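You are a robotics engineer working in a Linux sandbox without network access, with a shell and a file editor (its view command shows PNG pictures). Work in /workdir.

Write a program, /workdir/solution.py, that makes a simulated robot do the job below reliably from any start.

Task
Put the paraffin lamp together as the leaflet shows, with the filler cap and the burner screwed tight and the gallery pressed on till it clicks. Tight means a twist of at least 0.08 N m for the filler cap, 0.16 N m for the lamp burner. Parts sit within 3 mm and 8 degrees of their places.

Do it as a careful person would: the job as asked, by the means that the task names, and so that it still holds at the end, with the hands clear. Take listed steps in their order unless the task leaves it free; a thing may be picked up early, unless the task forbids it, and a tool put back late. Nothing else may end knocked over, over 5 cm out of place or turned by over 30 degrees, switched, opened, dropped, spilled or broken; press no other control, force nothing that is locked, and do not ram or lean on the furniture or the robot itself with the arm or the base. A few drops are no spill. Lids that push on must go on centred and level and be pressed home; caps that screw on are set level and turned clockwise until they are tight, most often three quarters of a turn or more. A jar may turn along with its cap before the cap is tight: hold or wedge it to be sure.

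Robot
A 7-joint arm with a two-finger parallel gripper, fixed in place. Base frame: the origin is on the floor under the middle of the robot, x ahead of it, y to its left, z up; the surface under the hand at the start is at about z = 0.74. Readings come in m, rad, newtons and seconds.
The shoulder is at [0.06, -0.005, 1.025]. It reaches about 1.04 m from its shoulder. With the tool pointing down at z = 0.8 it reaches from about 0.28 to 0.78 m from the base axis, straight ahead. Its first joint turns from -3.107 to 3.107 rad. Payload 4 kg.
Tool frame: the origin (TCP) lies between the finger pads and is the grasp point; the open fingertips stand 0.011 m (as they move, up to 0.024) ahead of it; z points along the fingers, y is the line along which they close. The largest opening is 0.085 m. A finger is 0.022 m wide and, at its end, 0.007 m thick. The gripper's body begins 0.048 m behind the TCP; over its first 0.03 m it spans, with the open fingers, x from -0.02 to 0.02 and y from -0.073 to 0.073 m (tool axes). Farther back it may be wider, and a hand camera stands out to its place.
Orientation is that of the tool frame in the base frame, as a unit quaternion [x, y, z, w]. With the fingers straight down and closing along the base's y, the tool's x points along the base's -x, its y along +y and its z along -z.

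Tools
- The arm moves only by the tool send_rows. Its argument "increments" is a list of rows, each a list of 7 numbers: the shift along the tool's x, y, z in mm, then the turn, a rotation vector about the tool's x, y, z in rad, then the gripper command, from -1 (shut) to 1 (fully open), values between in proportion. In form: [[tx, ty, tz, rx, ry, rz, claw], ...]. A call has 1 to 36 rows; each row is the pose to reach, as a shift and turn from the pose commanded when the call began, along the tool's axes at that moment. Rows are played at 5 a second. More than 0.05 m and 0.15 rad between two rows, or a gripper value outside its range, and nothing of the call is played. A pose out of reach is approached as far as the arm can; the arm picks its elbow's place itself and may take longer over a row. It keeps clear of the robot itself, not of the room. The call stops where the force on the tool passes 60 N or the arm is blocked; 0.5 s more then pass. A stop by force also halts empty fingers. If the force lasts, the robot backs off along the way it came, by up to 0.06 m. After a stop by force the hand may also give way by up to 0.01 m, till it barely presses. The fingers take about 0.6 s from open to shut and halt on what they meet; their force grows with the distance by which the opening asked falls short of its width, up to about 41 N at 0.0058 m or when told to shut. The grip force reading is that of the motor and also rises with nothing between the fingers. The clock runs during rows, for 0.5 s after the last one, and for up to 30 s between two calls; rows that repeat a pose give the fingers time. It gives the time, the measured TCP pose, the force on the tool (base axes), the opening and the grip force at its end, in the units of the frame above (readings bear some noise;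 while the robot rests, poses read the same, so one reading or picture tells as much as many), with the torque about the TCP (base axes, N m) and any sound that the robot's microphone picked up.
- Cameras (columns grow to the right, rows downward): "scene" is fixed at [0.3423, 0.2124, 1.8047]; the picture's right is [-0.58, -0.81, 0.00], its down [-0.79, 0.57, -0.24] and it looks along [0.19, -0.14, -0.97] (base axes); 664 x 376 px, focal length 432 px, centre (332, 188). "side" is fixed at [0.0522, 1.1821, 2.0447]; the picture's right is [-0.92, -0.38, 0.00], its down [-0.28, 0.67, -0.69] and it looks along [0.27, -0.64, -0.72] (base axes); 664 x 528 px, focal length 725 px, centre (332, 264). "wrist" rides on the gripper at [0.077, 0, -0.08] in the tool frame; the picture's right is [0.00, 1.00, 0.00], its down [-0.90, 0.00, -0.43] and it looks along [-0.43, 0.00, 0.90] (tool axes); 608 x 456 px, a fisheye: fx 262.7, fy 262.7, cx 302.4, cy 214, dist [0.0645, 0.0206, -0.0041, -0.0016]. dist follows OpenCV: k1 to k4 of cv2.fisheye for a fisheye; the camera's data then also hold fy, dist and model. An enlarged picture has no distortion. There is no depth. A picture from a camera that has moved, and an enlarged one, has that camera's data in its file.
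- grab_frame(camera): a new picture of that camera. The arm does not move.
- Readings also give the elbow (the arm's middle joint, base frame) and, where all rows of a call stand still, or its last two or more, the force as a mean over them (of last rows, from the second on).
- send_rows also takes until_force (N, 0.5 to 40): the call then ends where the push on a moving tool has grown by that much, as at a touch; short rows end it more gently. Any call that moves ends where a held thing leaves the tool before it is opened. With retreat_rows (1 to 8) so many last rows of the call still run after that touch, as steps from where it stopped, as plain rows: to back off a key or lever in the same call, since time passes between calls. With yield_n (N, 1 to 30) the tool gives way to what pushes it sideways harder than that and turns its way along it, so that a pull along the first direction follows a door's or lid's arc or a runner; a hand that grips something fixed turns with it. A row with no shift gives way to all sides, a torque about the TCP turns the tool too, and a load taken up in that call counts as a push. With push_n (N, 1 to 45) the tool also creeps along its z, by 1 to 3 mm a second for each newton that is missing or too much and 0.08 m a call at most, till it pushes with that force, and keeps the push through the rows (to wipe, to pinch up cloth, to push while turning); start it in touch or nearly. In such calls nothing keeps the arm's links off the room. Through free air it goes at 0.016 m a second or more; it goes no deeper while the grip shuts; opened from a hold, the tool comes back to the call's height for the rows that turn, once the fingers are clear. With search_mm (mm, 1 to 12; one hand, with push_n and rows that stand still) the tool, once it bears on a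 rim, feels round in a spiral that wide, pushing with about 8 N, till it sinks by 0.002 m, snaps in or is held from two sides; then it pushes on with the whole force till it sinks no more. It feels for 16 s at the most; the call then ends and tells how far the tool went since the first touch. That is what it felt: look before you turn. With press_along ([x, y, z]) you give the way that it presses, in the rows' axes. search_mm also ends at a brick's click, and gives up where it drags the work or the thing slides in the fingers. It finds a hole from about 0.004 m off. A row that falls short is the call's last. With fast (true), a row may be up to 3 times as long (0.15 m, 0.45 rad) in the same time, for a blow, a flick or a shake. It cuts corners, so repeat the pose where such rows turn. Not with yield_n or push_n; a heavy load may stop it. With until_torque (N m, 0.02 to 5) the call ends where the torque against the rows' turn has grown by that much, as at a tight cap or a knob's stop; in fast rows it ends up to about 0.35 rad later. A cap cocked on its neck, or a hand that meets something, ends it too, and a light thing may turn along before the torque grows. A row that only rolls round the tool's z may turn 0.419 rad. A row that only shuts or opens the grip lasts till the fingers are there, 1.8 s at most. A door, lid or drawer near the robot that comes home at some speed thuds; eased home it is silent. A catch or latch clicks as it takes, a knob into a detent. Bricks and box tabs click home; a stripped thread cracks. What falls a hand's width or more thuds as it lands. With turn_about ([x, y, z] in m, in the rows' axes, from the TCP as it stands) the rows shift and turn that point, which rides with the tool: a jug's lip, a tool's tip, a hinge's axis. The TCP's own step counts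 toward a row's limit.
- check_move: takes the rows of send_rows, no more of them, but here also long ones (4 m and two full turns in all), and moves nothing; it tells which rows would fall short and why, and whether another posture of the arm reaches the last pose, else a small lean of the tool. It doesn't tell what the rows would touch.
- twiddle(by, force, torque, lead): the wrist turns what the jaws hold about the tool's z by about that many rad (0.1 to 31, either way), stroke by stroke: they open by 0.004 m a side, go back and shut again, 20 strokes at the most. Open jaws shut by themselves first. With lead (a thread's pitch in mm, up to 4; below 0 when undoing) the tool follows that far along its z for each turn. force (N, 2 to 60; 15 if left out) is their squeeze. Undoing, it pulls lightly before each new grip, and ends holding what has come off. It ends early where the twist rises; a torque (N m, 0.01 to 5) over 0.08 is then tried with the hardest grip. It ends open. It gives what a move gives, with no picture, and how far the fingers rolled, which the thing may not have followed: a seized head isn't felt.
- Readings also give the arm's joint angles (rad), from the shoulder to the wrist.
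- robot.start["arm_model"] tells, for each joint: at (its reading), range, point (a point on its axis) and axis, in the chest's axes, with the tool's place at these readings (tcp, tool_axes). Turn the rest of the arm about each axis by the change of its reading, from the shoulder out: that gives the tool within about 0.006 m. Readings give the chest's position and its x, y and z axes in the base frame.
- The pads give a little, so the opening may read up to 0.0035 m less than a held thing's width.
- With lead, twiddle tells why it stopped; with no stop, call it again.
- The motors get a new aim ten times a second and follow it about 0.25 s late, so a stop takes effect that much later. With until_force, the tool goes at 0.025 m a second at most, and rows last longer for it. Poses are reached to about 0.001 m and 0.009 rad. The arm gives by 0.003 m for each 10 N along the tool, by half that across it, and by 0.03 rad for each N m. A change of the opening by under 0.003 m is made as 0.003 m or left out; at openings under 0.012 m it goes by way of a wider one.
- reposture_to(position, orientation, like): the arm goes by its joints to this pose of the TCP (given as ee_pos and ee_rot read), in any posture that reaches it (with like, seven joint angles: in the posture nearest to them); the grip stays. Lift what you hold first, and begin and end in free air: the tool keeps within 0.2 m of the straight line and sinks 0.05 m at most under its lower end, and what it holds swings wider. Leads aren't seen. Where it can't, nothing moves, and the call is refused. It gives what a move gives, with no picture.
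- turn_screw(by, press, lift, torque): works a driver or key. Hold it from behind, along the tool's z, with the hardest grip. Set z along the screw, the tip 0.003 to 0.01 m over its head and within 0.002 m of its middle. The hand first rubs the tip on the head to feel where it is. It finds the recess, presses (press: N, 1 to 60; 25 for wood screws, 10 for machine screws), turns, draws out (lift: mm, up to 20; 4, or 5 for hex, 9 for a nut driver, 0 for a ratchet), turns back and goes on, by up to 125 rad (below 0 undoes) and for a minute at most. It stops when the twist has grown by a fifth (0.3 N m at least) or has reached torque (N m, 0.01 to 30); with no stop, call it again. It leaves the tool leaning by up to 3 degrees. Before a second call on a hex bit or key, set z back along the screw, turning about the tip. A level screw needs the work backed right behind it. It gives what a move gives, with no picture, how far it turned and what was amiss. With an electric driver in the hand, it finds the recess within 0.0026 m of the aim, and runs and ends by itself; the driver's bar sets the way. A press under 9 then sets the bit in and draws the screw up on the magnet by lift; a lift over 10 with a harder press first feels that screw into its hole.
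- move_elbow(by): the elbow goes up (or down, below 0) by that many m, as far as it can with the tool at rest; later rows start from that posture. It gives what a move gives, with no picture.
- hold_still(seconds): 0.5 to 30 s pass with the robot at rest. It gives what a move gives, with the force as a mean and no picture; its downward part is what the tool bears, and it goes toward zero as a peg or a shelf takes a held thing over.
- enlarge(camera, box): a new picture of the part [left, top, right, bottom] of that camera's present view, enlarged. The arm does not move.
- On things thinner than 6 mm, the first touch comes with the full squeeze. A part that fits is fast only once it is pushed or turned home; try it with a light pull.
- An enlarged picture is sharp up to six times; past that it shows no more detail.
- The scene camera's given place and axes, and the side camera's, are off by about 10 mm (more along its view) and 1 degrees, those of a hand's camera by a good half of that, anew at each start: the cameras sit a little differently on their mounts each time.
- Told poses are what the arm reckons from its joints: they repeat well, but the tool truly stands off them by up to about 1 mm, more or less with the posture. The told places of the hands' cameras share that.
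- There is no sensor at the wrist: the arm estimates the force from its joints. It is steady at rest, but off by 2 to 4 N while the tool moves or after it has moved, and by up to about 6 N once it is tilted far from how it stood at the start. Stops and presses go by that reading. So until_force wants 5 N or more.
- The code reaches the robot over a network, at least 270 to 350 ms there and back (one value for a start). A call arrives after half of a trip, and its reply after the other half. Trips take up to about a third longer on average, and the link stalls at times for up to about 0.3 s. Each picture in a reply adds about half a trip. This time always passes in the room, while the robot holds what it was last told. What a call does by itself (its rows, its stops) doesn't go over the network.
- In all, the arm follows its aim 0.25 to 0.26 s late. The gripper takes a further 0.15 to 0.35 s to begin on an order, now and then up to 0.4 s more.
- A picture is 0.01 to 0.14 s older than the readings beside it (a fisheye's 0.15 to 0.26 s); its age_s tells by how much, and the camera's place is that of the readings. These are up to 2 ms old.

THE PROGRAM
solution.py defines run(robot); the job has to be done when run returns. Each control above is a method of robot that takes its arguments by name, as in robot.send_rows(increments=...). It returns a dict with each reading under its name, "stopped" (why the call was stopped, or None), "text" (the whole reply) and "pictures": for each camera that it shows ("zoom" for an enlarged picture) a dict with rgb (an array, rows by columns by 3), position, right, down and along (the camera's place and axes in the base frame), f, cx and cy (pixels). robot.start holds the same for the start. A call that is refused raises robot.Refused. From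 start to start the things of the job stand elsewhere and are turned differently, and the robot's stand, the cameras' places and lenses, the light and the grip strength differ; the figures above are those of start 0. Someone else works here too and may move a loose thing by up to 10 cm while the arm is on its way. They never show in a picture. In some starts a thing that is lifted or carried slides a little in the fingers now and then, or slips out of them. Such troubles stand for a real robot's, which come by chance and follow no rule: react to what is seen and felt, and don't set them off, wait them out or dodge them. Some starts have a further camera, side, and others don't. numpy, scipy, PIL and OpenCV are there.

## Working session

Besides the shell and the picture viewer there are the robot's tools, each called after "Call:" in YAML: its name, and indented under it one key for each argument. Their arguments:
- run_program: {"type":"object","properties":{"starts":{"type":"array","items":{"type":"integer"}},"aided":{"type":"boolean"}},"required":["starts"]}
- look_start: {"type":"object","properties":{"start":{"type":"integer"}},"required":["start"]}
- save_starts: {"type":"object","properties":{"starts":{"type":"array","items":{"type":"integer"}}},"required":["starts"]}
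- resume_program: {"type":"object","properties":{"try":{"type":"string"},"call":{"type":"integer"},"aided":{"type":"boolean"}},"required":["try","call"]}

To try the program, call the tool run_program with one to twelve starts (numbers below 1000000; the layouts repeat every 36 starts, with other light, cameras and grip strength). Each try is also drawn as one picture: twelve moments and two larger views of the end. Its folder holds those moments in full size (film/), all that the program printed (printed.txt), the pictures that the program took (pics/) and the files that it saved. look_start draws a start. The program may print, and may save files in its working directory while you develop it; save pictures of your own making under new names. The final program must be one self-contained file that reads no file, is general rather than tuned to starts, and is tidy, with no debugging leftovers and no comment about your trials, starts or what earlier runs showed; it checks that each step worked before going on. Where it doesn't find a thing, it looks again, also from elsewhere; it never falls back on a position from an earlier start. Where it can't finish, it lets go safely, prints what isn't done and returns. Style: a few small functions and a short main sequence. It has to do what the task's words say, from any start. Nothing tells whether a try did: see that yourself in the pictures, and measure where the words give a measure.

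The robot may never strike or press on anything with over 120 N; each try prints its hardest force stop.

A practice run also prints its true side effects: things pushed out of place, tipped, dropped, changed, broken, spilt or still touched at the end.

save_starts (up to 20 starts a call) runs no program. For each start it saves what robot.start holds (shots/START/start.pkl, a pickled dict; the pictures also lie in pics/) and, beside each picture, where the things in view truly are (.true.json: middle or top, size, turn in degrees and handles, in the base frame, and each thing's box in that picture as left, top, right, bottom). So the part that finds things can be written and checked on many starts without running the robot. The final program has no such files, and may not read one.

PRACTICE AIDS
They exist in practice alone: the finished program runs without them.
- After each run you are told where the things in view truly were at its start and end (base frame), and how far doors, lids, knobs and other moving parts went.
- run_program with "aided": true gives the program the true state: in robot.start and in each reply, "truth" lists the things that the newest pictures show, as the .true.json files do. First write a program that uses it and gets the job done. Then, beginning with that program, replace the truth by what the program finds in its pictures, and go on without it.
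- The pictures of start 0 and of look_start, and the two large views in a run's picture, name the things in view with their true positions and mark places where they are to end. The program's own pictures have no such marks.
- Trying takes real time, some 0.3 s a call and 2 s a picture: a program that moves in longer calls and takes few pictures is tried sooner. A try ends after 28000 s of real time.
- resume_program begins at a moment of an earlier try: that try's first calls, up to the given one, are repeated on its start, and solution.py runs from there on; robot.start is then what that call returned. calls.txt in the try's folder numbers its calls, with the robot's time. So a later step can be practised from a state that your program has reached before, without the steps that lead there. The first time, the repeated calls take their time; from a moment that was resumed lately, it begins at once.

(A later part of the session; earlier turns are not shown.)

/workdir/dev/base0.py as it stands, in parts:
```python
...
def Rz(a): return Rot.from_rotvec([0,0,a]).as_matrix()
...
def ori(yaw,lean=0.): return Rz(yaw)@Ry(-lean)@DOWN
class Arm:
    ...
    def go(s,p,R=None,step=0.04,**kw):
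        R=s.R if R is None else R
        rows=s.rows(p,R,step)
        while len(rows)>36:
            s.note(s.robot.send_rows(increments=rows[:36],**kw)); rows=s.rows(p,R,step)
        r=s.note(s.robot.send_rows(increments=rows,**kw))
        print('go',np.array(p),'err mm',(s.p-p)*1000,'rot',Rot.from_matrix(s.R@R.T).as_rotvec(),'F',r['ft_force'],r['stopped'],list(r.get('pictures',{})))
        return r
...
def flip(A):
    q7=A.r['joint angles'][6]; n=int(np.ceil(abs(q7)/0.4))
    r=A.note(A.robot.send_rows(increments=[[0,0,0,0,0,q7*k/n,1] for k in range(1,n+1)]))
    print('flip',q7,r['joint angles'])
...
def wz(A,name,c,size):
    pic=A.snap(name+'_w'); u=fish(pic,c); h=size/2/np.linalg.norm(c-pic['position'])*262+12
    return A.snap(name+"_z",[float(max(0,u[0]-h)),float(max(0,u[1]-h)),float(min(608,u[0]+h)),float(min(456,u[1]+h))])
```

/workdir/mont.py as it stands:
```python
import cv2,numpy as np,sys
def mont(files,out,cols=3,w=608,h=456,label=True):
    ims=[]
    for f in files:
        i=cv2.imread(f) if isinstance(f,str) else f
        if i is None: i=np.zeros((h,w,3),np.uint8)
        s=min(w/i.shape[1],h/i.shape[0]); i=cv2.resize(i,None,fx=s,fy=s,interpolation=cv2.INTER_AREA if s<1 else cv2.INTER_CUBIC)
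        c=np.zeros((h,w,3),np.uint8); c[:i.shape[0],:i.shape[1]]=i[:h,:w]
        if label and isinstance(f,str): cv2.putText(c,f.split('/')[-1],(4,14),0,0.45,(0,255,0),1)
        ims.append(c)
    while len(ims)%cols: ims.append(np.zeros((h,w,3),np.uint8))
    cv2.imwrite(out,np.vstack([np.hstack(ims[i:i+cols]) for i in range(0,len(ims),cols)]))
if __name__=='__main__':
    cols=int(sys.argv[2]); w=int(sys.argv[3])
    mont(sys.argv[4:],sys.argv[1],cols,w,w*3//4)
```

```bash
cd /workdir; grep -E '^\[|^grip' runs/006_start2/printed.txt | cut -c1-100; python3 mont.py v/m.png 4 500 runs/006_start2/*_s[01].png
```

```text
grip -1 0.0229 24.6 [0.5, 0.3, 3.1] [-0.06, -0.19, 0.02]
[-2.756, 0.054, -2.398, 2.456, 0.377, -1.204, -0.227]
[-1.002, 1.203, -1.391, 2.379, 0.764, -1.712, 1.138]
grip 0.0352941176470587 0.0439 0.1 [0.3, -0.1, 1.8] [0.03, -0.09, 0.0]
grip -1 0.0291 24.9 [1.2, 1.2, 1.9] [-0.28, 0.07, -0.24]
[-1.887, 0.216, -1.749, 2.449, 0.213, -1.147, 0.084]
[-0.869, 0.86, -1.011, 2.388, 0.614, -2.012, 0.742]
grip 0.22352941176470598 0.0525 0.1 [0.3, 0.7, 2.8] [0.07, 0.04, -0.06]
grip -1 0.0504 24.8 [0.3, 1.5, 2.5] [-0.35, -0.12, -0.09]
[-1.995, 0.145, -1.77, 2.449, 0.281, -1.168, -0.047]
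[-2.552, -0.995, -1.834, 2.382, -0.513, -2.04, -1.218]
grip 0.6941176470588233 0.0723 0.1 [0.8, 1.2, 1.0] [-0.1, -0.02, -0.09]
grip -1 0.0 14.7 [0.5, 0.3, 11.5] [-0.27, -0.21, -0.19]
[-2.197, -0.754, -1.1, 2.452, 0.534, -1.663, -1.206]
[-2.557, -0.998, -1.84, 2.384, -0.522, -2.051, -1.23]
grip 0.5058823529411764 0.064 0.1 [0.3, 0.9, 2.1] [-0.11, -0.01, -0.01]
grip -1 0.0192 24.6 [-0.1, 0.0, 2.2] [-0.09, -0.2, -0.14]
[-2.168, -0.707, -1.117, 2.449, 0.543, -1.632, -1.148]
[-2.555, -0.988, -1.85, 2.384, -0.515, -2.049, -1.211]
grip -0.05882352941176472 0.04 0.1 [-0.2, 1.4, 1.3] [-0.39, -0.19, -0.11]
grip -1 0.0221 25.0 [0.3, 1.3, 2.3] [-0.3, -0.14, -0.11]
[-2.14, -0.684, -1.121, 2.443, 0.552, -1.597, -1.122]
[-2.552, -1.002, -1.829, 2.386, -0.517, -2.044, -1.234]
grip 0.011764705882352677 0.0432 0.0 [1.4, 0.8, 1.8] [-0.22, 0.25, -0.13]
grip -1 0.0 19.5 [0.4, -0.3, 2.0] [-0.18, -0.05, -0.15]
[-2.213, -0.759, -1.096, 2.447, 0.543, -1.674, -1.223]
```

View /workdir/v/m.png

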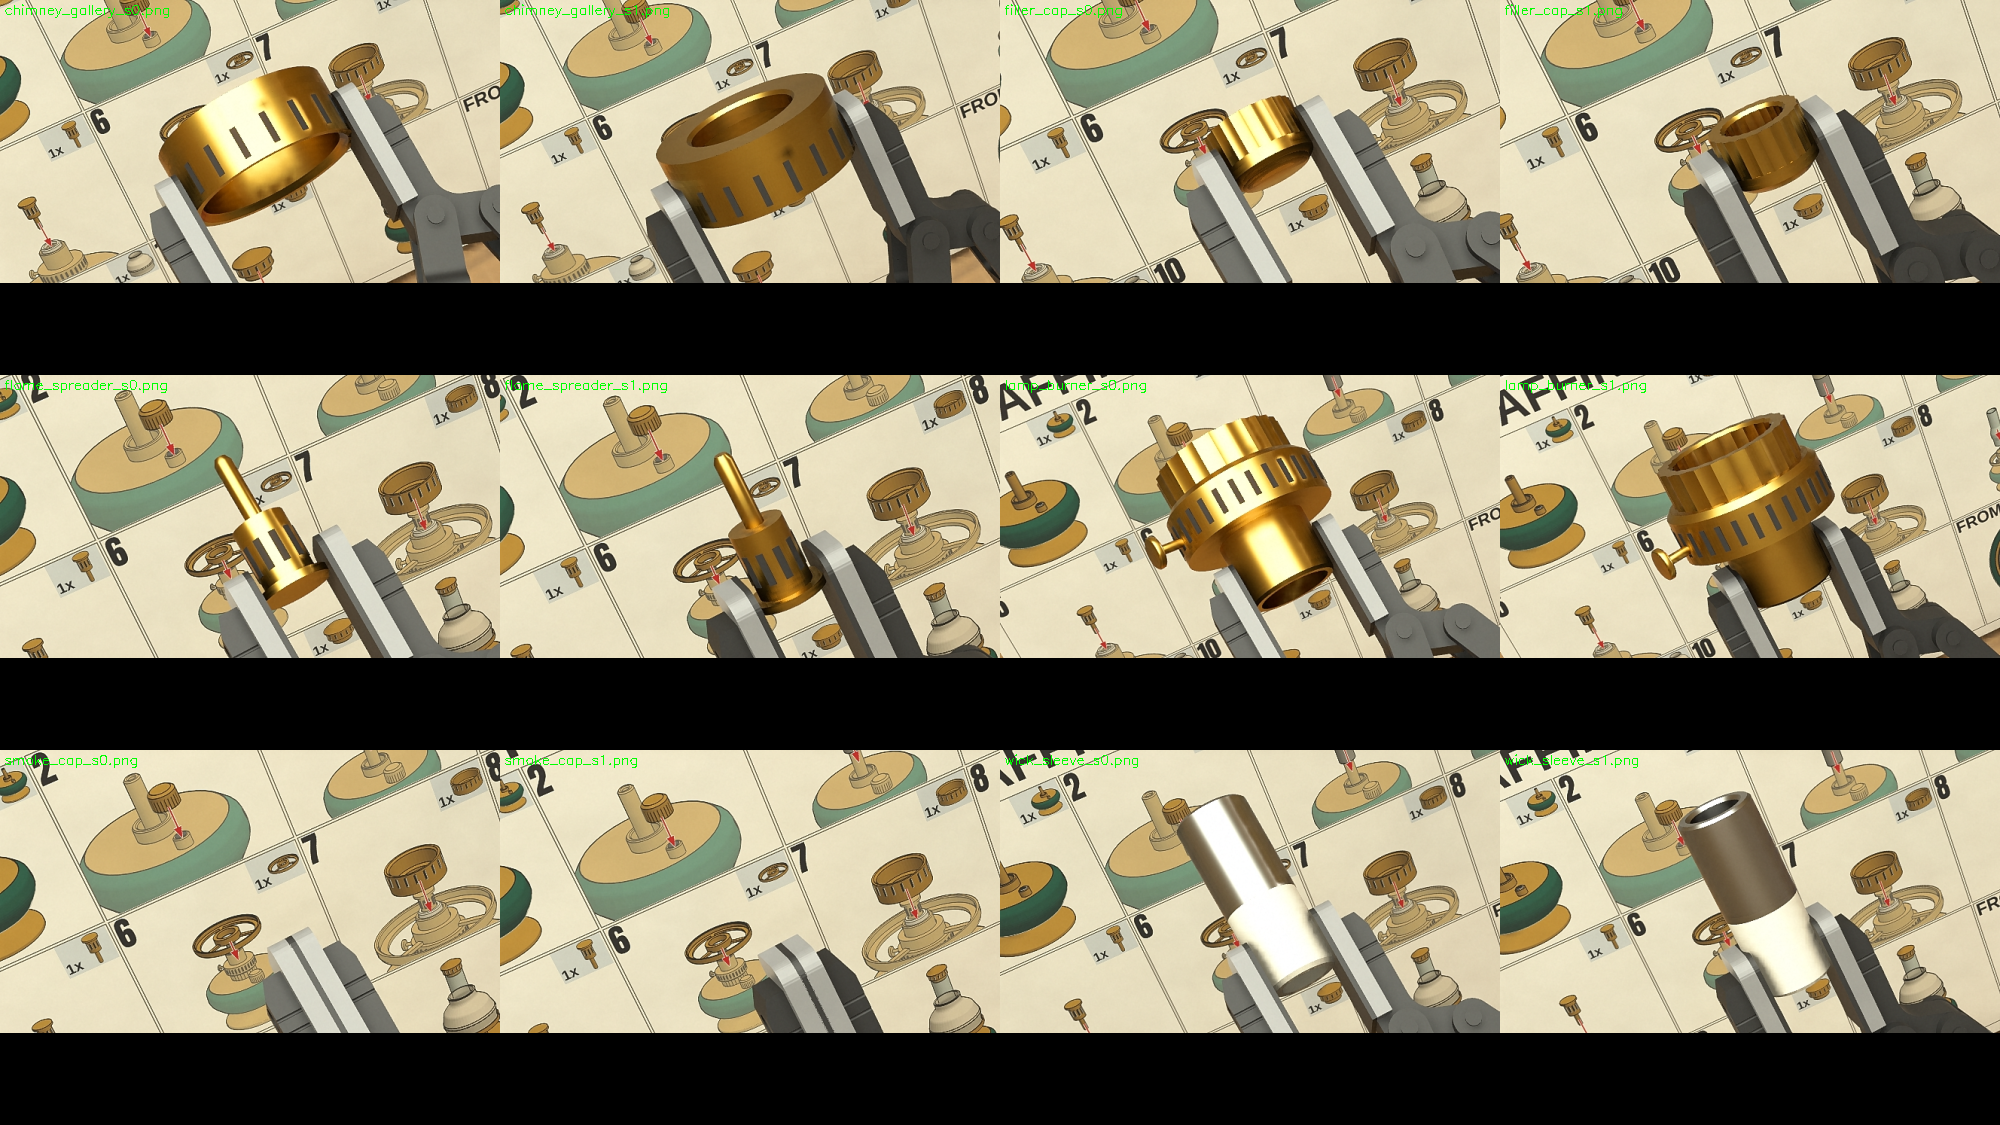

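```bash
cd /workdir && cat > dev/vis0.py <<'E'
import numpy as np, cv2, pickle
from scipy.spatial.transform import Rotation as Rot
from scipy.optimize import least_squares
from scipy.ndimage import map_coordinates
np.set_printoptions(precision=4, suppress=True, linewidth=200)
def load(f): return pickle.load(open(f+'.pkl','rb'))
def cam(pic,m):
    A=np.array([pic['right'],pic['down'],pic['along']])
    return pic['position']+m[:3]@A, Rot.from_rotvec(m[3:6]).as_matrix()@A
def proj(pic,m,P):
    c,A=cam(pic,m); d=(P-c)@A.T
    if 'dist' in pic:
        r=np.hypot(d[...,0],d[...,1]); t=np.arctan2(r,d[...,2]); k=pic['dist']
        s=t*(1+k[0]*t**2+k[1]*t**4+k[2]*t**6+k[3]*t**8)/r
    else: s=1/d[...,2]
    if len(m)>6: s=s*(1+m[6])
    return d[...,:2]*s[...,None]*pic['f']+[pic['cx'],pic['cy']]
def circ(c,r,n=90):
    a=np.linspace(0,2*np.pi,n,endpoint=False)
    return np.array(c)+r*np.stack([np.cos(a),np.sin(a),0*a],1)
def normals(u):
    t=np.roll(u,-1,0)-np.roll(u,1,0); t/=np.linalg.norm(t,axis=1)[:,None]; return t[:,::-1]*[1,-1]
def edges(img,u,n,W):
    s=np.arange(-W-1,W+1.01,.5); q=u[:,None]+s[None,:,None]*n[:,None]
    p=cv2.remap(img,q[...,0].astype('f4'),q[...,1].astype('f4'),cv2.INTER_LINEAR,borderMode=cv2.BORDER_REPLICATE)
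    g=np.linalg.norm((p[:,2:]-p[:,:-2]).reshape(len(u),len(s)-2,-1),axis=2); s=s[1:-1]
    k=np.clip(np.argmax(g,1),1,len(s)-2); i=np.arange(len(u))
    a,b,c=g[i,k-1],g[i,k],g[i,k+1]; ok=(b>=a)&(b>=c)&(u.min(1)>3)&(u.max(1)<452)
    return u+(s[k]+.25*(a-c)/np.minimum(a-2*b+c,-1e-6))[:,None]*n, b*ok
def ortho(pic,m,c,ex,ey,half,px):
    s=np.arange(-half,half,px); P=np.array(c)+s[None,:,None]*np.array(ex)+s[:,None,None]*np.array(ey)
    u=proj(pic,m,P).astype('f4'); return cv2.remap(pic['rgb'],u[...,0],u[...,1],cv2.INTER_CUBIC)
E
cat > dev/cal0.py <<'E'
from vis0 import *
D=[load(f'/workdir/runs/005_start2/f{k}_z') for k in range(12) if k!=4]
def green(rgb):
    f=cv2.GaussianBlur(rgb.astype('f4'),(0,0),1); return ((f[...,0]-f[...,1]*.85)/(f[...,0]+f[...,1]+20))*200
G=[green(d['pic']['rgb']) for d in D]; I=[cv2.GaussianBlur(d['pic']['rgb'].astype('f4'),(0,0),.8) for d in D]
# initial: boundary points of the brass blob
x=np.array([0,0,0,0,0,0,0, .56,-.11,.818,.064])
import scipy.ndimage as ni
pts=[]
for d,g in zip(D,G):
    lab,_=ni.label(ni.binary_opening(g>-5,iterations=3)); u=proj(d['pic'],np.zeros(6),np.array([.56,-.11,.818])).astype(int)
    gm=ni.binary_dilation(g<-25,iterations=4); b=lab==lab[u[1],u[0]]
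    e=b&~ni.binary_erosion(b)&gm; pts.append(np.argwhere(e)[::5,::-1].astype(float))
def back(pic,m,u,z):
    c,A=cam(pic,m); d=np.c_[(u-[pic['cx'],pic['cy']])/pic['f']/(1+m[6]),np.ones(len(u))]@A
    return c+d*((z-c[2])/d[:,2])[:,None]
def res(x): return np.r_[np.concatenate([np.linalg.norm(back(d['pic'],x[:7],p,x[9])[:,:2]-x[7:9],axis=1)-x[10] for d,p in zip(D,pts)])*1000,x[6]*1e4]
x=least_squares(res,x,loss='cauchy',f_scale=2,x_scale=.01).x; x=least_squares(res,x,loss='cauchy',f_scale=.3,x_scale=.01).x
print(x,np.median(abs(res(x))))
for it in range(3):
    obs=[]
    for d,im in zip(D,I):
        u=proj(d['pic'],x[:7],circ(x[7:10],x[10],180)); n=normals(u); e,w=edges(im,u,n,4); obs.append((e,n,w>8))
    def res2(x): return np.r_[np.concatenate([(((proj(d['pic'],x[:7],circ(x[7:10],x[10],180))-e)*n).sum(1))[k] for d,(e,n,k) in zip(D,obs)]),x[6]*1e4]
    x=least_squares(res2,x,loss='cauchy',f_scale=.7,x_scale=.01).x
    print(x,np.median(abs(res2(x))))
np.save('/workdir/dev/m2.npy',x)
for d,(e,n,k) in zip(D,obs):
    r=least_squares(lambda c:(((proj(d['pic'],x[:7],circ([*c,x[9]],x[10],180))-e)*n).sum(1))[k],x[7:9],loss='cauchy',f_scale=.7,x_scale=.01)
    print((r.x-x[7:9])*1000,np.median(abs(r.fun)),d['q'])
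E
cd dev && python3 cal0.py
```

```text
[ 0.0033  0.0033  0.1728 -0.0388  0.4619 -0.9741  0.      0.5587 -0.1097  0.8358  0.0034] 0.1706850175879815
[ 0.0032  0.0033  0.173  -0.0372  0.4605 -0.9722 -0.      0.5587 -0.1097  0.8357  0.0034] 0.6939860630269017
[ 0.0032  0.0033  0.1731 -0.0371  0.4581 -0.9666  0.      0.5587 -0.1097  0.8357  0.0033] 0.930649355238319
[ 0.003   0.0032  0.1734 -0.0404  0.4512 -0.9503  0.      0.5587 -0.1096  0.8356  0.0033] 0.9395562951188093
[0. 0.] 0.0013233814090121143 [-0.75, 0.833, -1.019, 1.456, 0.723, 1.26, -0.565]
[0. 0.] nan [-0.819, 0.99, -1.304, 1.442, 0.951, 1.429, 0.691]
[0. 0.] nan [-0.845, 1.136, -1.536, 1.454, 1.134, 1.588, 1.878]
[0. 0.] nan [-0.377, 1.04, -1.059, 1.286, 1.131, 1.744, 0.497]
[-0.0437  0.0594] 1.7423762195239416 [-0.45, 0.583, -0.401, 1.391, 0.241, 1.211, -0.19]
[0. 0.] nan [-0.25, 0.602, -0.051, 1.473, 0.035, 1.066, -1.422]
[0. 0.] nan [-0.054, 0.604, 0.272, 1.484, -0.176, 1.079, -2.552]
[1.0473 2.2156] 2.948752353404416e-13 [-0.644, 0.806, -0.216, 1.299, -0.309, 1.286, -1.016]
[-0. -0.] 0.8402448825281423 [0.202, 0.635, 0.147, 1.517, 0.403, 1.094, -1.899]
[-0.002  -0.0053] 1.9665073918786116 [-0.606, 0.368, -0.49, 2.079, 0.588, 0.33, -0.559]
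[-0.003  -0.0042] 0.9504245820874654 [-0.447, 0.585, -0.386, 1.381, 0.222, 1.222, -0.168]
numpy/_core/fromnumeric.py:3860: RuntimeWarning: Mean of empty slice.
  return _methods._mean(a, axis=axis, dtype=dtype,
numpy/_core/_methods.py:144: RuntimeWarning: invalid value encountered in scalar divide
  ret = ret.dtype.type(ret / rcount)
```

```bash
cd /workdir/dev && python3 - <<'E'
s=open('cal0.py').read()
s=s.replace("def res(x): return np.r_[np.concatenate([np.linalg.norm(back(d['pic'],x[:7],p,x[9])[:,:2]-x[7:9],axis=1)-x[10] for d,p in zip(D,pts)])*1000,x[6]*1e4]",
"def res(x): return np.r_[np.concatenate([np.linalg.norm(back(d['pic'],x[:7],p,x[9])[:,:2]-x[7:9],axis=1)/x[10]-1 for d,p in zip(D,pts)])*64,x[6]*1e4,x[:6]*100]")
open('cal0.py','w').write(s)
E
python3 cal0.py
```

```text
[-0.0054  0.0066 -0.0008  0.0033 -0.0043  0.001  -0.      0.5584 -0.1097  0.8163  0.0619] 0.2721707095844117
[-0.0052  0.0064  0.001   0.0042 -0.0026 -0.003   0.      0.5585 -0.1097  0.8164  0.061 ] 0.6340252824422258
[-0.005   0.0064  0.0002  0.0043 -0.0016 -0.003   0.      0.5584 -0.1097  0.8163  0.0612] 0.549886953379735
[-0.0051  0.0063  0.0007  0.0044 -0.0021 -0.0033  0.      0.5584 -0.1097  0.8163  0.0611] 0.5626765555266489
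[ 0.1479 -0.1071] 0.5586354225682921 [-0.75, 0.833, -1.019, 1.456, 0.723, 1.26, -0.565]
[0.0734 0.051 ] 0.3107629848262807 [-0.819, 0.99, -1.304, 1.442, 0.951, 1.429, 0.691]
[ 0.0523 -0.1107] 0.23157602170951413 [-0.845, 1.136, -1.536, 1.454, 1.134, 1.588, 1.878]
[-0.0419 -0.0792] 0.37021643298337215 [-0.377, 1.04, -1.059, 1.286, 1.131, 1.744, 0.497]
[-0.0806  0.2162] 0.6044470606916064 [-0.45, 0.583, -0.401, 1.391, 0.241, 1.211, -0.19]
[-0.5042  0.2914] 0.5843214285548195 [-0.25, 0.602, -0.051, 1.473, 0.035, 1.066, -1.422]
[-0.0765 -0.5739] 0.7031559741909994 [-0.054, 0.604, 0.272, 1.484, -0.176, 1.079, -2.552]
[ 0.0292 -0.0863] 0.32161537109551097 [-0.644, 0.806, -0.216, 1.299, -0.309, 1.286, -1.016]
[-0.242  -0.5578] 0.8038008457891621 [0.202, 0.635, 0.147, 1.517, 0.403, 1.094, -1.899]
[-0.4928  0.4077] 0.5120694241934383 [-0.606, 0.368, -0.49, 2.079, 0.588, 0.33, -0.559]
[ 0.1054 -0.1561] 0.4473620199515346 [-0.447, 0.585, -0.386, 1.381, 0.222, 1.222, -0.168]
```

```bash
cd /workdir/dev && cat > prof.py <<'E'
from vis0 import *
def sideview(pic,m,c,half,px,axis=np.array([0,0,1.]),z0=0,step=5):
    cp,A=cam(pic,m); v=cp-c; ex=np.cross(axis,v); ex/=np.linalg.norm(ex)
    im=ortho(pic,m,c,ex,-axis,half,px)[...,::-1].copy(); n=im.shape[0]
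    for k in range(-int(half*1000)//step*step,int(half*1000)+1,step):
        p=int(round((k/1000+half)/px))
        cv2.line(im,(p,0),(p,12),(255,255,0),1); cv2.putText(im,str(k),(p-8,24),0,.35,(255,0,255),1)
        cv2.line(im,(0,p),(12,p),(255,255,0),1); cv2.putText(im,str(int(round(z0*1000-k))),(14,p+4),0,.35,(255,0,255),1)
        for j in range(-int(half*1000)//step*step,int(half*1000)+1,step): cv2.circle(im,(p,int(round((j/1000+half)/px))),1,(255,0,255),-1)
    return im
def overlay(pic,m,c,rims,s=2,axis=None):
    im=cv2.resize(pic['rgb'][...,::-1],None,fx=s,fy=s,interpolation=cv2.INTER_CUBIC)
    for r,z in rims:
        P=circ([0,0,z/1000],r/1000,48)
        if axis is not None: P=P@axis.T
        for u in proj(pic,m,P+c): cv2.circle(im,tuple(np.round((u+.5)*s-.5).astype(int)),1,(255,0,0),-1)
    return im
if __name__=='__main__':
    x=np.load('m2.npy'); m=x[:6]; R='/workdir/runs/005_start2/'
    a=sideview(load(R+'f4_z')['pic'],m,np.array([*x[7:9],.81]),.08,.16/900,z0=.07,step=10)
    b=sideview(load(R+'ft4_z')['pic'],m,np.array([*x[7:9],.845]),.03,.06/900,z0=.105)
    cv2.imwrite('../v/m.png',np.hstack([a[:900,:900],b[:900,:900]]))
E
python3 prof.py
```

```text
(no output)
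```

View /workdir/v/m.png

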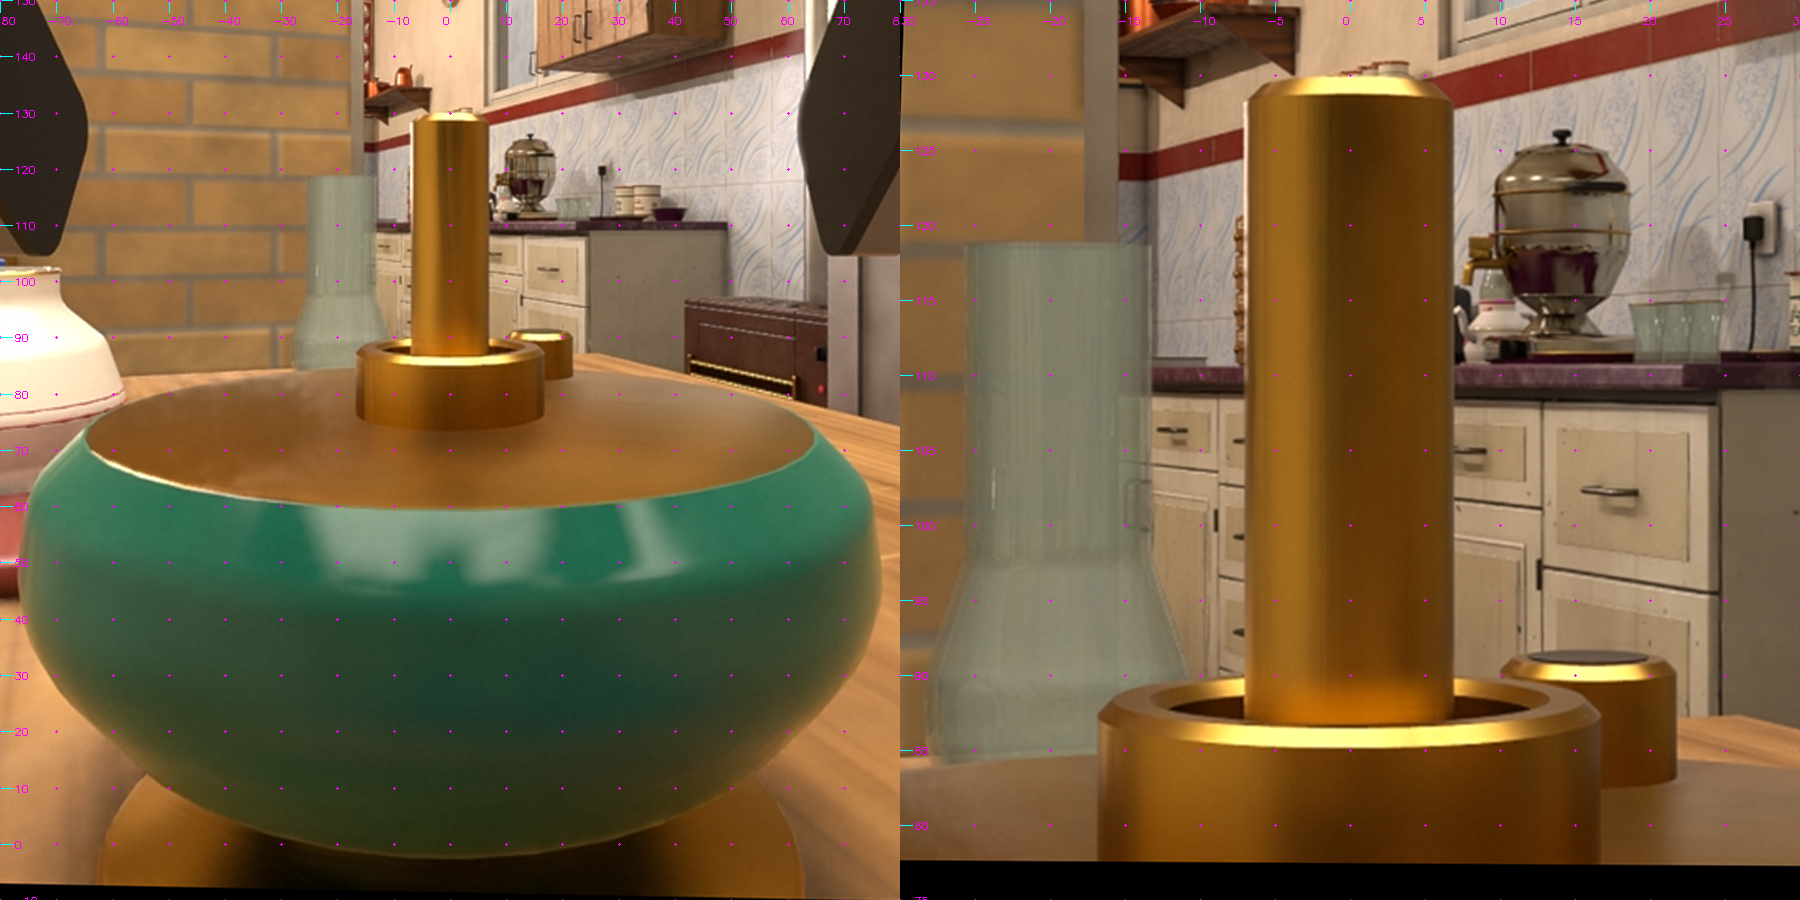

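```bash
cd /workdir && cat > dev/e3.py <<'E'
def things(r):
    tr=r['truth']; return {t['name']:t for t in (tr['things'] if isinstance(tr,dict) else tr)}
def run(robot):
    A=Arm(robot)
    T=things(robot.start)
    flip(A)
    for n in ['lamp burner','chimney gallery','smoke cap','flame spreader','wick sleeve','shade ring','glass chimney','white lamp shade','filler cap']:
        key=n.split()[-2]+'_'+n.split()[-1]
        t=T[n]; c=np.array(t['centre']); top=t['foot_top_z'][1]
        yaw=np.arctan2(c[1],c[0]-.06); R=ori(yaw,0.3 if 'white' in n else 0)
        A.go([*A.p[:2],0.93]); A.go([*c[:2],0.93],R)
        for k,dy in enumerate([0,1.9,0,-1.9,0]):
            R2=R@Rz(dy)
            A.go([*c[:2],max(top+.045,.83 if c[1]>0 else .885)],R2)
            T.update(things(robot.grab_frame(camera='wrist'))); c=np.array(T[n]['centre'])
            if k in(0,1,3): wz(A,f'{key}_{k}',c,max(t['size'])*.9)
    # low views
    A.go([*A.p[:2],0.93]); A.go([.55,0,.95],ori(0))
    for tag,p,yaw,names in [('L1',[.70,-.02,.80],-1.5,['smoke cap','flame spreader','chimney gallery']),('L2',[.42,-.36,.82],1.9,['glass chimney']),('L3',[.47,-.24,.80],2.3,['shade ring','white lamp shade'])]:
        R=ori(yaw,-.8)
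        A.go([*p[:2],.97],ori(yaw)); A.go([*p[:2],.97],R)
        if tag=='L1': p=[.70,.02,.895]
        A.go(p,R,until_force=8); print(A.r['joint angles'])
        for n in names:
            t=T[n]
            try: wz(A,tag+n.split()[-1],np.array(t['centre']),max(t['size']))
            except Exception as e: print(e)
        A.go([*p[:2],.97],R); A.go([*p[:2],.97],ori(yaw)); A.go([*p[:2],.97],ori(0))
E
cat dev/base0.py dev/e3.py > solution.py
```

```text
(no output)
```

Call:
run_program:
  starts: [2]
  aided: true

```text
start 2: the program ran to its end; ended at 333 s after 195 calls; force stops 0; side effects: none; picture: runs/007_start2/film.png
truly, at the start (base frame, m): green lamp fount middle [0.56, -0.11, 0.804], turned -90.0 degrees; wick sleeve middle [0.52, 0.08, 0.771], turned -90.0 degrees; flame spreader middle [0.6, 0.075, 0.765], turned -90.0 degrees; shade ring middle [0.552, -0.318, 0.749], turned -97.0 degrees; glass chimney middle [0.493, -0.447, 0.809], turned -137.0 degrees; white lamp shade middle [0.656, -0.425, 0.787], turned -97.0 degrees; smoke cap middle [0.68, 0.08, 0.759], turned -90.0 degrees; filler cap middle [0.433, 0.271, 0.747], turned 113.0 degrees; lamp burner middle [0.6, 0.195, 0.769], turned -90.0 degrees; chimney gallery middle [0.68, 0.195, 0.754], turned 0.0 degrees; red lamp tray middle [0.604, -0.373, 0.745], turned -97.0 degrees
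truly, at the end (base frame, m): green lamp fount middle [0.56, -0.11, 0.804], turned -90.0 degrees; wick sleeve middle [0.52, 0.08, 0.771], turned -90.0 degrees; flame spreader middle [0.6, 0.075, 0.765], turned -90.0 degrees; shade ring middle [0.552, -0.318, 0.749], turned -97.0 degrees; glass chimney middle [0.493, -0.447, 0.809], turned -137.0 degrees; white lamp shade middle [0.656, -0.425, 0.787], turned -97.0 degrees; smoke cap middle [0.68, 0.08, 0.759], turned -90.0 degrees; filler cap middle [0.433, 0.271, 0.747], turned 113.0 degrees; lamp burner middle [0.6, 0.195, 0.769], turned -90.0 degrees; chimney gallery middle [0.68, 0.195, 0.754], turned 0.0 degrees; red lamp tray middle [0.604, -0.373, 0.745], turned -97.0 degrees; lamp leaflet middle [0.875, -0.135, 0.873], turned -93.0 degrees
.433 0.271 0.83 ] err mm [-0.1  1.1  0.3] rot [ 0.0006 -0.0019  0.0044] F [1.1, -0.1, 0.5] None []
go [0.433 0.271 0.83 ] err mm [-0.1 -0.4  0.1] rot [-0.0007  0.0044 -0.0005] F [0.9, 1.5, 0.7] None []
go [0.433 0.271 0.83 ] err mm [ 0.4  0.5 -0.3] rot [ 0.      0.     -0.0044] F [-0.7, 1.7, 0.7] None []
go [0.4334 0.2715 0.93  ] err mm [-0.5 -0.7  0.1] rot [ 0.0006 -0.0019 -0.    ] F [0.3, 1.7, 0.1] None []
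go [0.55 0.   0.95] err mm [0.2 0.5 0.5] rot [ 0.    -0.004  0.004] F [0.3, 1.1, 1.7] None []
go [ 0.7  -0.02  0.97] err mm [ 0.3 -1.4 -0.1] rot [-0.0001  0.0028 -0.0015] F [0.8, 1.3, 1.3] None []
go [ 0.7  -0.02  0.97] err mm [-0.4  1.3 -0.6] rot [-0.007   0.0016 -0.0025] F [1.6, 2.1, -0.6] None []
go [0.7   0.02  0.895] err mm [0.1 0.  0.2] rot [ 0.0039 -0.001   0.0009] F [1.3, 1.3, 1.5] None []
[-0.539, 1.306, -1.019, 0.681, 0.171, 1.52, -1.459]
go [0.7  0.02 0.97] err mm [ 0.2 -0.4  0.1] rot [-0.0006 -0.0019 -0.001 ] F [1.5, 2.4, 0.0] None []
go [0.7  0.02 0.97] err mm [0.1 0.2 0.2] rot [0.0026 0.0058 0.0027] F [-0.1, 0.3, 0.7] None []
go [0.7  0.02 0.97] err mm [-0.3  0.1  0. ] rot [-0.002 -0.002  0.   ] F [-0.5, 0.3, 1.2] None []
go [ 0.42 -0.36  0.97] err mm [-1.   0.3 -1.3] rot [ 0.0016 -0.0012 -0.001 ] F [-1.4, 0.8, 0.4] None []
go [ 0.42 -0.36  0.97] err mm [0.  0.1 0.2] rot [-0.0007 -0.0012 -0.0033] F [-1.9, -2.1, 3.9] None []
go [ 0.42 -0.36  0.82] err mm [ 0.6  0.6 -0.4] rot [-0.0004  0.0015  0.0065] F [-0.1, -2.5, 4.1] None []
[-1.176, 1.075, -1.059, 2.246, 2.1, 1.422, 0.73]
go [ 0.42 -0.36  0.97] err mm [-0.7  0.   0.7] rot [-0.0037  0.001  -0.0046] F [0.1, -1.8, 2.1] None []
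go [ 0.42 -0.36  0.97] err mm [ 0.9 -0.1 -0.2] rot [ 0.0105 -0.0026  0.0046] F [1.3, 0.1, -0.5] None []
go [ 0.42 -0.36  0.97] err mm [-0.2 -1.  -0.1] rot [-0.002  0.002 -0.006] F [1.0, 1.5, 0.6] None []
go [ 0.47 -0.24  0.97] err mm [-0.3  1.3 -0.8] rot [-0.0043 -0.0047  0.0056] F [0.3, -0.5, 0.1] None []
go [ 0.47 -0.24  0.97] err mm [-0.1 -0.4  0.4] rot [-0.0013  0.0017 -0.0002] F [-1.0, -1.1, 2.1] None []
go [ 0.47 -0.24  0.8 ] err mm [-0.1  0.   0.1] rot [ 0.0002  0.0031 -0.0022] F [-0.8, -0.2, 3.4] None []
[-0.986, 1.159, -1.066, 2.41, 2.274, 1.489, 0.721]
go [ 0.47 -0.24  0.97] err mm [-0.3  0.  -0.1] rot [ 0.0002  0.0031 -0.0022] F [-1.9, -1.0, 2.4] None []
go [ 0.47 -0.24  0.97] err mm [-0.1  0.5 -0.3] rot [ 0.0055 -0.0025  0.0011] F [0.6, 1.6, 0.7] None []
go [ 0.47 -0.24  0.97] err mm [-0.2 -0.1  0.4] rot [-0.004  0.     0.002] F [-0.5, 0.1, 0.4] None []
```

```bash
cd /workdir/dev && cat > prof2.py <<'E'
from prof import *
x=np.load('m2.npy'); m=x[:6]; R='/workdir/runs/007_start2/'
off=np.array([-.0016,.0003,0])
L=[('L2chimney',[.493,-.447,.809],.075),('L3shade',[.656,-.425,.787],.07),('L3ring',[.552,-.318,.749],.07),('L1cap',[.68,.08,.759],.03)]
ims=[sideview(load(R+n+'_z')['pic'],m,np.array(c)+off,h,2*h/700,z0=c[2]-.744,step=10 if h>.04 else 5)[:700,:700] for n,c,h in L]
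cv2.imwrite('../v/m.png',np.vstack([np.hstack(ims[:2]),np.hstack(ims[2:])]))
E
python3 prof2.py
```

```text
(no output)
```

View /workdir/v/m.png

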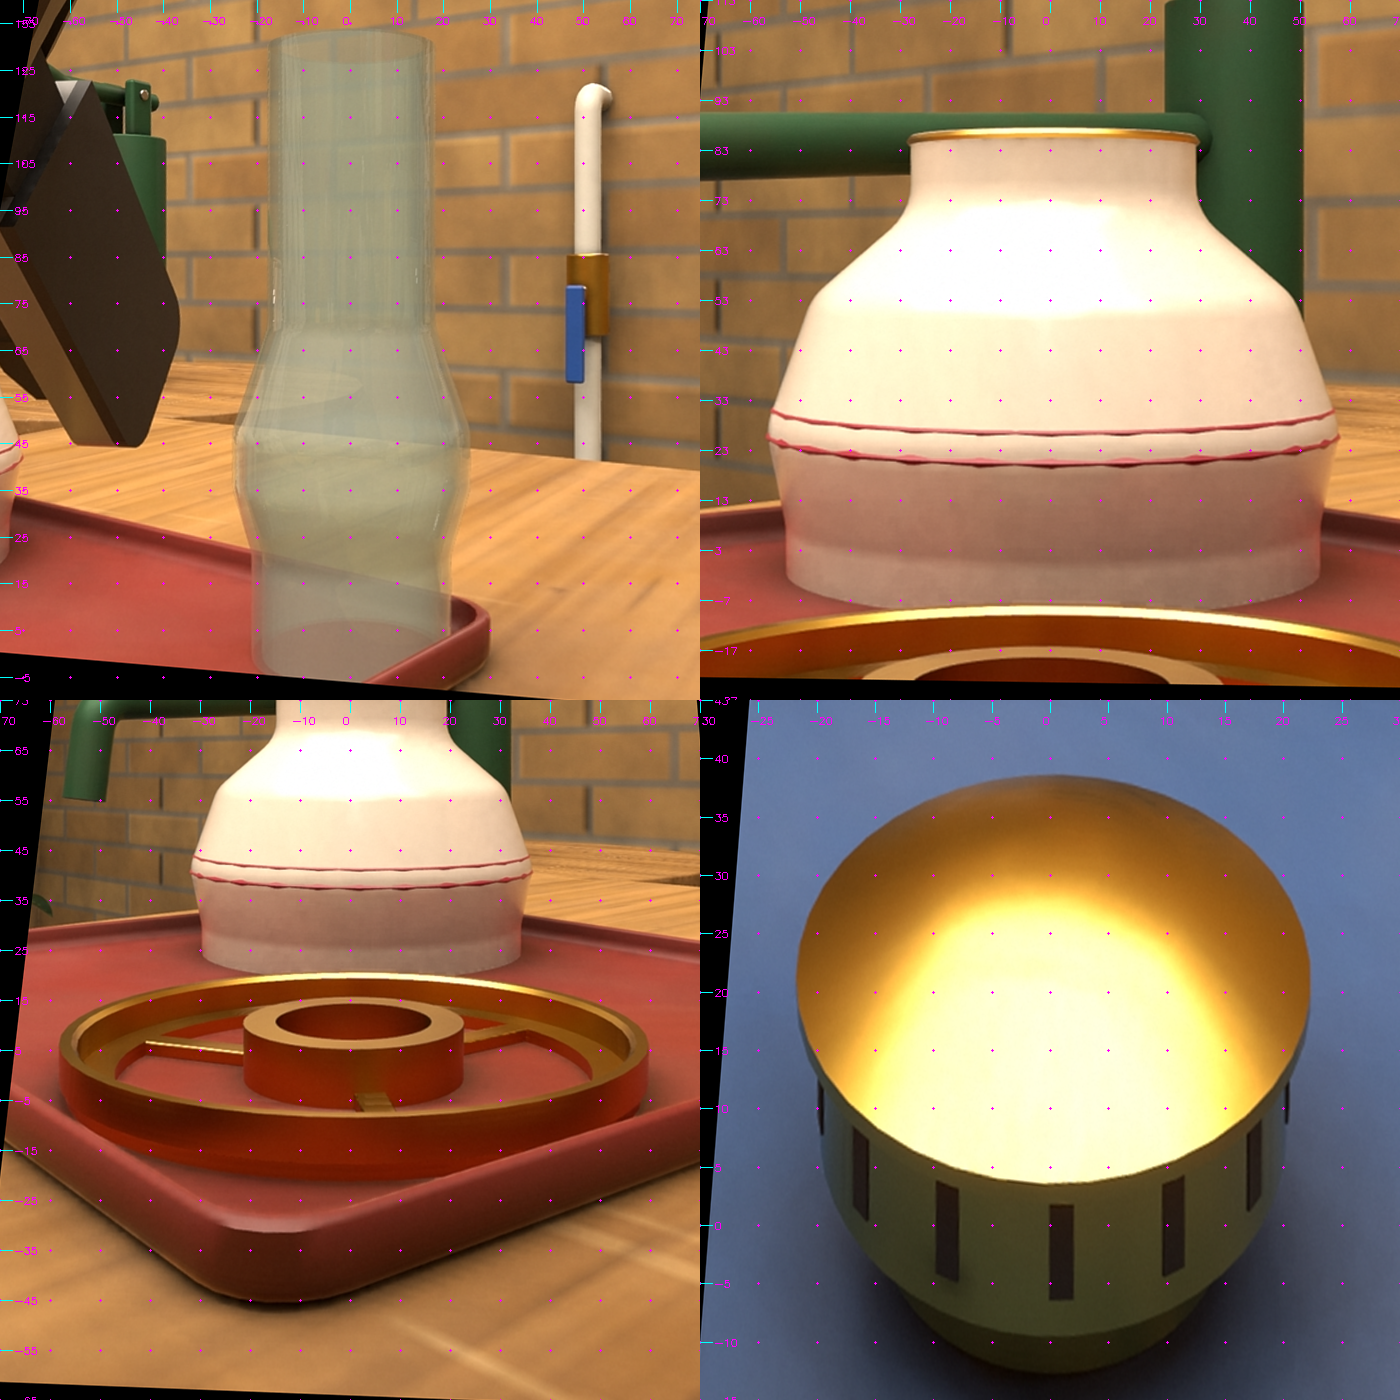

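```bash
cd /workdir/dev && cat > rz.py <<'E'
from prof import *
from scipy.optimize import minimize
import scipy.ndimage as ni
def grads(pic,s=1.):
    f=cv2.GaussianBlur(pic['rgb'].astype('f4'),(0,0),s); return np.dstack([cv2.Sobel(f,-1,1,0)/8,cv2.Sobel(f,-1,0,1)/8])
def score(pic,G,m,P):
    u=proj(pic,m,P); t=np.roll(u,-1,-2)-np.roll(u,1,-2); t/=np.linalg.norm(t,axis=-1)[...,None]
    U=u.reshape(-1,u.shape[-2],2).astype('f4')
    g=np.concatenate([cv2.remap(G[...,k:k+3].copy(),U[...,0],U[...,1],cv2.INTER_LINEAR) for k in (0,3)],-1).reshape(*u.shape[:-1],6)
    gn=np.linalg.norm(g[...,:3]*t[...,1:]-g[...,3:]*t[...,:1],axis=-1); gt=np.linalg.norm(g[...,:3]*t[...,:1]+g[...,3:]*t[...,1:],axis=-1)
    return (np.sqrt(gn)-np.sqrt(gt)).mean(-1)
def analyse(files,m,c,rim,rmax,zs,name):
    pics=[load(f)['pic'] for f in files]; G=[grads(p) for p in pics]; cs=[]
    for p,g in zip(pics,G):
        s=np.arange(-.004,.004,.0001); best=[]
        for dx in s:
            C=np.array(c)+np.stack([0*s+dx,s,0*s],1)
            best.append(sum(score(p,g,m,C[:,None]+circ([0,0,z/1000],r/1000)) for r,z in rim))
        i,j=np.unravel_index(np.argmax(best),(len(s),len(s))); cs.append(np.array(c)+[s[i],s[j],0])
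    print(name,(np.array(cs)-c)[:,:2].ravel()*1000)
    rs=np.arange(2,rmax,.1); M=np.zeros((len(zs),len(rs)))
    for p,g,cc in zip(pics,G,cs):
        for i,z in enumerate(zs): M[i]+=score(p,g,m,cc+[0,0,z/1000]+circ([0,0,0],1)[None]*rs[:,None,None]/1000)/len(pics)
    pk=np.argwhere((M==ni.maximum_filter(M,(9,5)))&(M>.7)); pk=sorted(pk,key=lambda k:-M[tuple(k)])[:12]
    print('   ',' '.join('(%.1f,%.1f):%.1f'%(rs[j],zs[i],M[i,j]) for i,j in pk))
    return cs
if __name__=='__main__':
  x=np.load('m2.npy'); m=x[:6]; R='/workdir/runs/007_start2/'
  for n,c,rim,rmax,h in [('lamp_burner',[.6,.195,.744],[(12.2,50)],30,50),('chimney_gallery',[.68,.195,.744],[(26,20)],30,20),('smoke_cap',[.68,.08,.744],[(22,23)],26,30),('flame_spreader',[.6,.075,.747],[(10,37)],18,37),('wick_sleeve',[.52,.08,.744],[(7.6,55)],15,55),('shade_ring',[.552,-.318,.744],[(21.5,11)],62,11),('glass_chimney',[.493,-.447,.744],[(17.5,130)],28,130),('lamp_shade',[.656,-.425,.744],[(26,86)],60,86),('filler_cap',[.433,.271,.74],[(11.8,12)],15,15)]:
    analyse([R+f'{n}_{k}_z' for k in (0,1,3)],m,np.array(c)+[-.001,0,0],rim,rmax,np.arange(max(-3,h-65),h+4,.25),n)
  R='/workdir/runs/005_start2/'
  analyse([R+f'ft{k}_z' for k in (0,1,2,6,7)],m,np.array([*x[7:9],.74]),[(6.9,128.7),(5.6,130)],20,np.arange(74,134,.25),'tube')
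  analyse([R+f'f{k}_z' for k in (0,1,2,6,7)],m,np.array([*x[7:9],.74]),[(61.1,76.3)],76,np.arange(50,95,.25),'disc')
E
python3 rz.py
```

```text
lamp_burner [-0.5 -4.  -0.3 -4.  -0.7 -4. ]
    (14.3,50.0):3.7 (12.1,49.2):3.5 (11.7,50.2):3.4 (12.8,52.2):2.9 (26.1,29.2):2.8 (13.6,50.5):2.6 (26.1,27.2):2.5 (25.6,28.2):2.4 (12.7,48.0):2.3 (13.1,48.8):2.2 (24.1,32.5):1.2 (22.5,35.0):1.0
chimney_gallery [-0.7  0.2 -0.4  0.4 -0.5  0.1]
    (15.5,5.0):7.1 (23.8,20.0):6.7 (25.9,20.0):6.0 (22.1,18.2):5.1 (23.1,21.5):3.6 (25.3,17.5):3.1 (24.5,22.5):3.1 (23.8,23.5):2.8 (14.8,2.8):2.6 (16.9,2.0):2.5 (17.8,0.5):2.4 (22.8,16.2):2.3
smoke_cap [-0.5  0.4 -0.5  0.4 -0.7  0.3]
    (21.9,22.8):4.5 (16.4,6.2):1.2 (17.1,8.2):1.2 (19.7,16.0):1.1 (19.1,14.2):1.1 (18.7,13.0):1.1 (13.4,-2.8):1.0 (18.8,27.8):0.9 (18.5,4.5):0.8 (19.5,8.0):0.8 (19.9,9.5):0.7 (24.9,32.0):0.7
flame_spreader [-0.5  0.7 -0.1  0.7 -0.6 -0. ]
    (9.9,36.8):4.0 (14.1,18.2):1.7 (13.8,17.5):1.7 (12.0,33.2):1.0 (6.6,17.0):0.9 (12.9,31.8):0.9 (6.3,29.2):0.8 (2.9,10.5):0.8 (2.1,12.2):0.8 (3.4,9.5):0.8 (5.8,28.2):0.8 (16.8,25.5):0.8
wick_sleeve [-0.6  0.4 -0.3  0.6 -0.6  0.1]
    (7.6,55.0):7.5 (11.2,53.8):5.3 (8.8,57.5):2.7 (11.4,30.2):2.5 (10.1,55.5):2.4 (10.0,51.0):2.0 (8.9,52.8):1.8 (9.8,25.8):1.2 (11.3,48.8):1.2 (2.5,35.0):1.1 (8.6,22.8):1.1 (4.1,47.8):1.1
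shade_ring [-0.8  0.5 -0.9  0.  -0.9  0.4]
    (15.5,12.2):6.2 (46.5,4.2):5.3 (54.4,11.2):5.2 (53.7,12.8):5.1 (21.8,12.2):5.0 (56.7,11.5):4.8 (54.3,9.0):4.4 (53.5,10.2):4.0 (54.6,14.8):3.7 (53.0,2.2):3.7 (53.7,0.2):3.6 (56.6,7.2):3.5
glass_chimney [-0.5  0.9  0.   0.1 -0.5  0.4]
    (18.1,129.2):3.0 (15.8,129.2):3.0 (17.2,127.0):2.1 (16.7,131.8):2.0 (16.6,127.8):1.8 (17.3,66.5):0.9 (15.2,122.0):0.8 (21.1,121.0):0.8 (15.8,70.0):0.8 (18.1,70.0):0.7
lamp_shade [-1.5 -0.5  0.1 -0.3 -0.5 -0.7]
    (28.8,84.8):4.1 (25.6,84.8):4.0 (28.5,81.0):3.1 (27.7,81.8):2.8 (26.5,87.5):2.5 (24.8,75.0):2.1 (55.9,32.8):2.1 (56.6,24.5):2.0 (25.3,73.5):1.9 (48.5,51.2):1.9 (47.8,52.8):1.9 (56.1,30.0):1.9
filler_cap [-0.3  0.3  0.   1.   0.5  0.3]
    (11.6,12.5):3.5 (9.2,7.5):1.5 (10.0,12.5):1.4 (12.0,0.2):1.1 (11.0,10.8):1.1 (14.1,7.2):1.0 (11.5,9.5):1.0 (11.1,-2.8):0.9 (5.0,-2.5):0.8 (6.0,-2.8):0.7 (5.5,-2.8):0.7
tube [ 0.6  0.2  0.1  0.5 -0.3  0.1 -0.1 -0.2 -0.4 -0.4]
    (3.9,130.0):6.7 (5.8,130.0):6.1 (13.3,89.5):5.6 (15.6,89.5):5.3 (16.6,88.5):4.7 (6.9,128.8):4.7 (12.3,88.5):4.3 (3.1,128.5):4.0 (4.8,131.8):2.8 (4.9,128.0):2.6 (14.2,94.0):2.5 (11.0,82.8):2.0
disc [ 0.2  0.2  0.   0.   0.  -0.1 -0.2  0.2 -0.1 -0.1]
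    (13.4,88.2):5.5 (15.7,88.2):5.2 (61.0,76.2):4.6 (16.7,87.8):4.4 (69.3,67.8):4.0 (61.0,79.0):3.8 (12.4,87.8):3.6 (14.8,84.8):3.0 (15.4,83.5):2.9 (14.4,91.5):2.8 (13.9,92.5):2.8 (14.1,82.8):2.5
```

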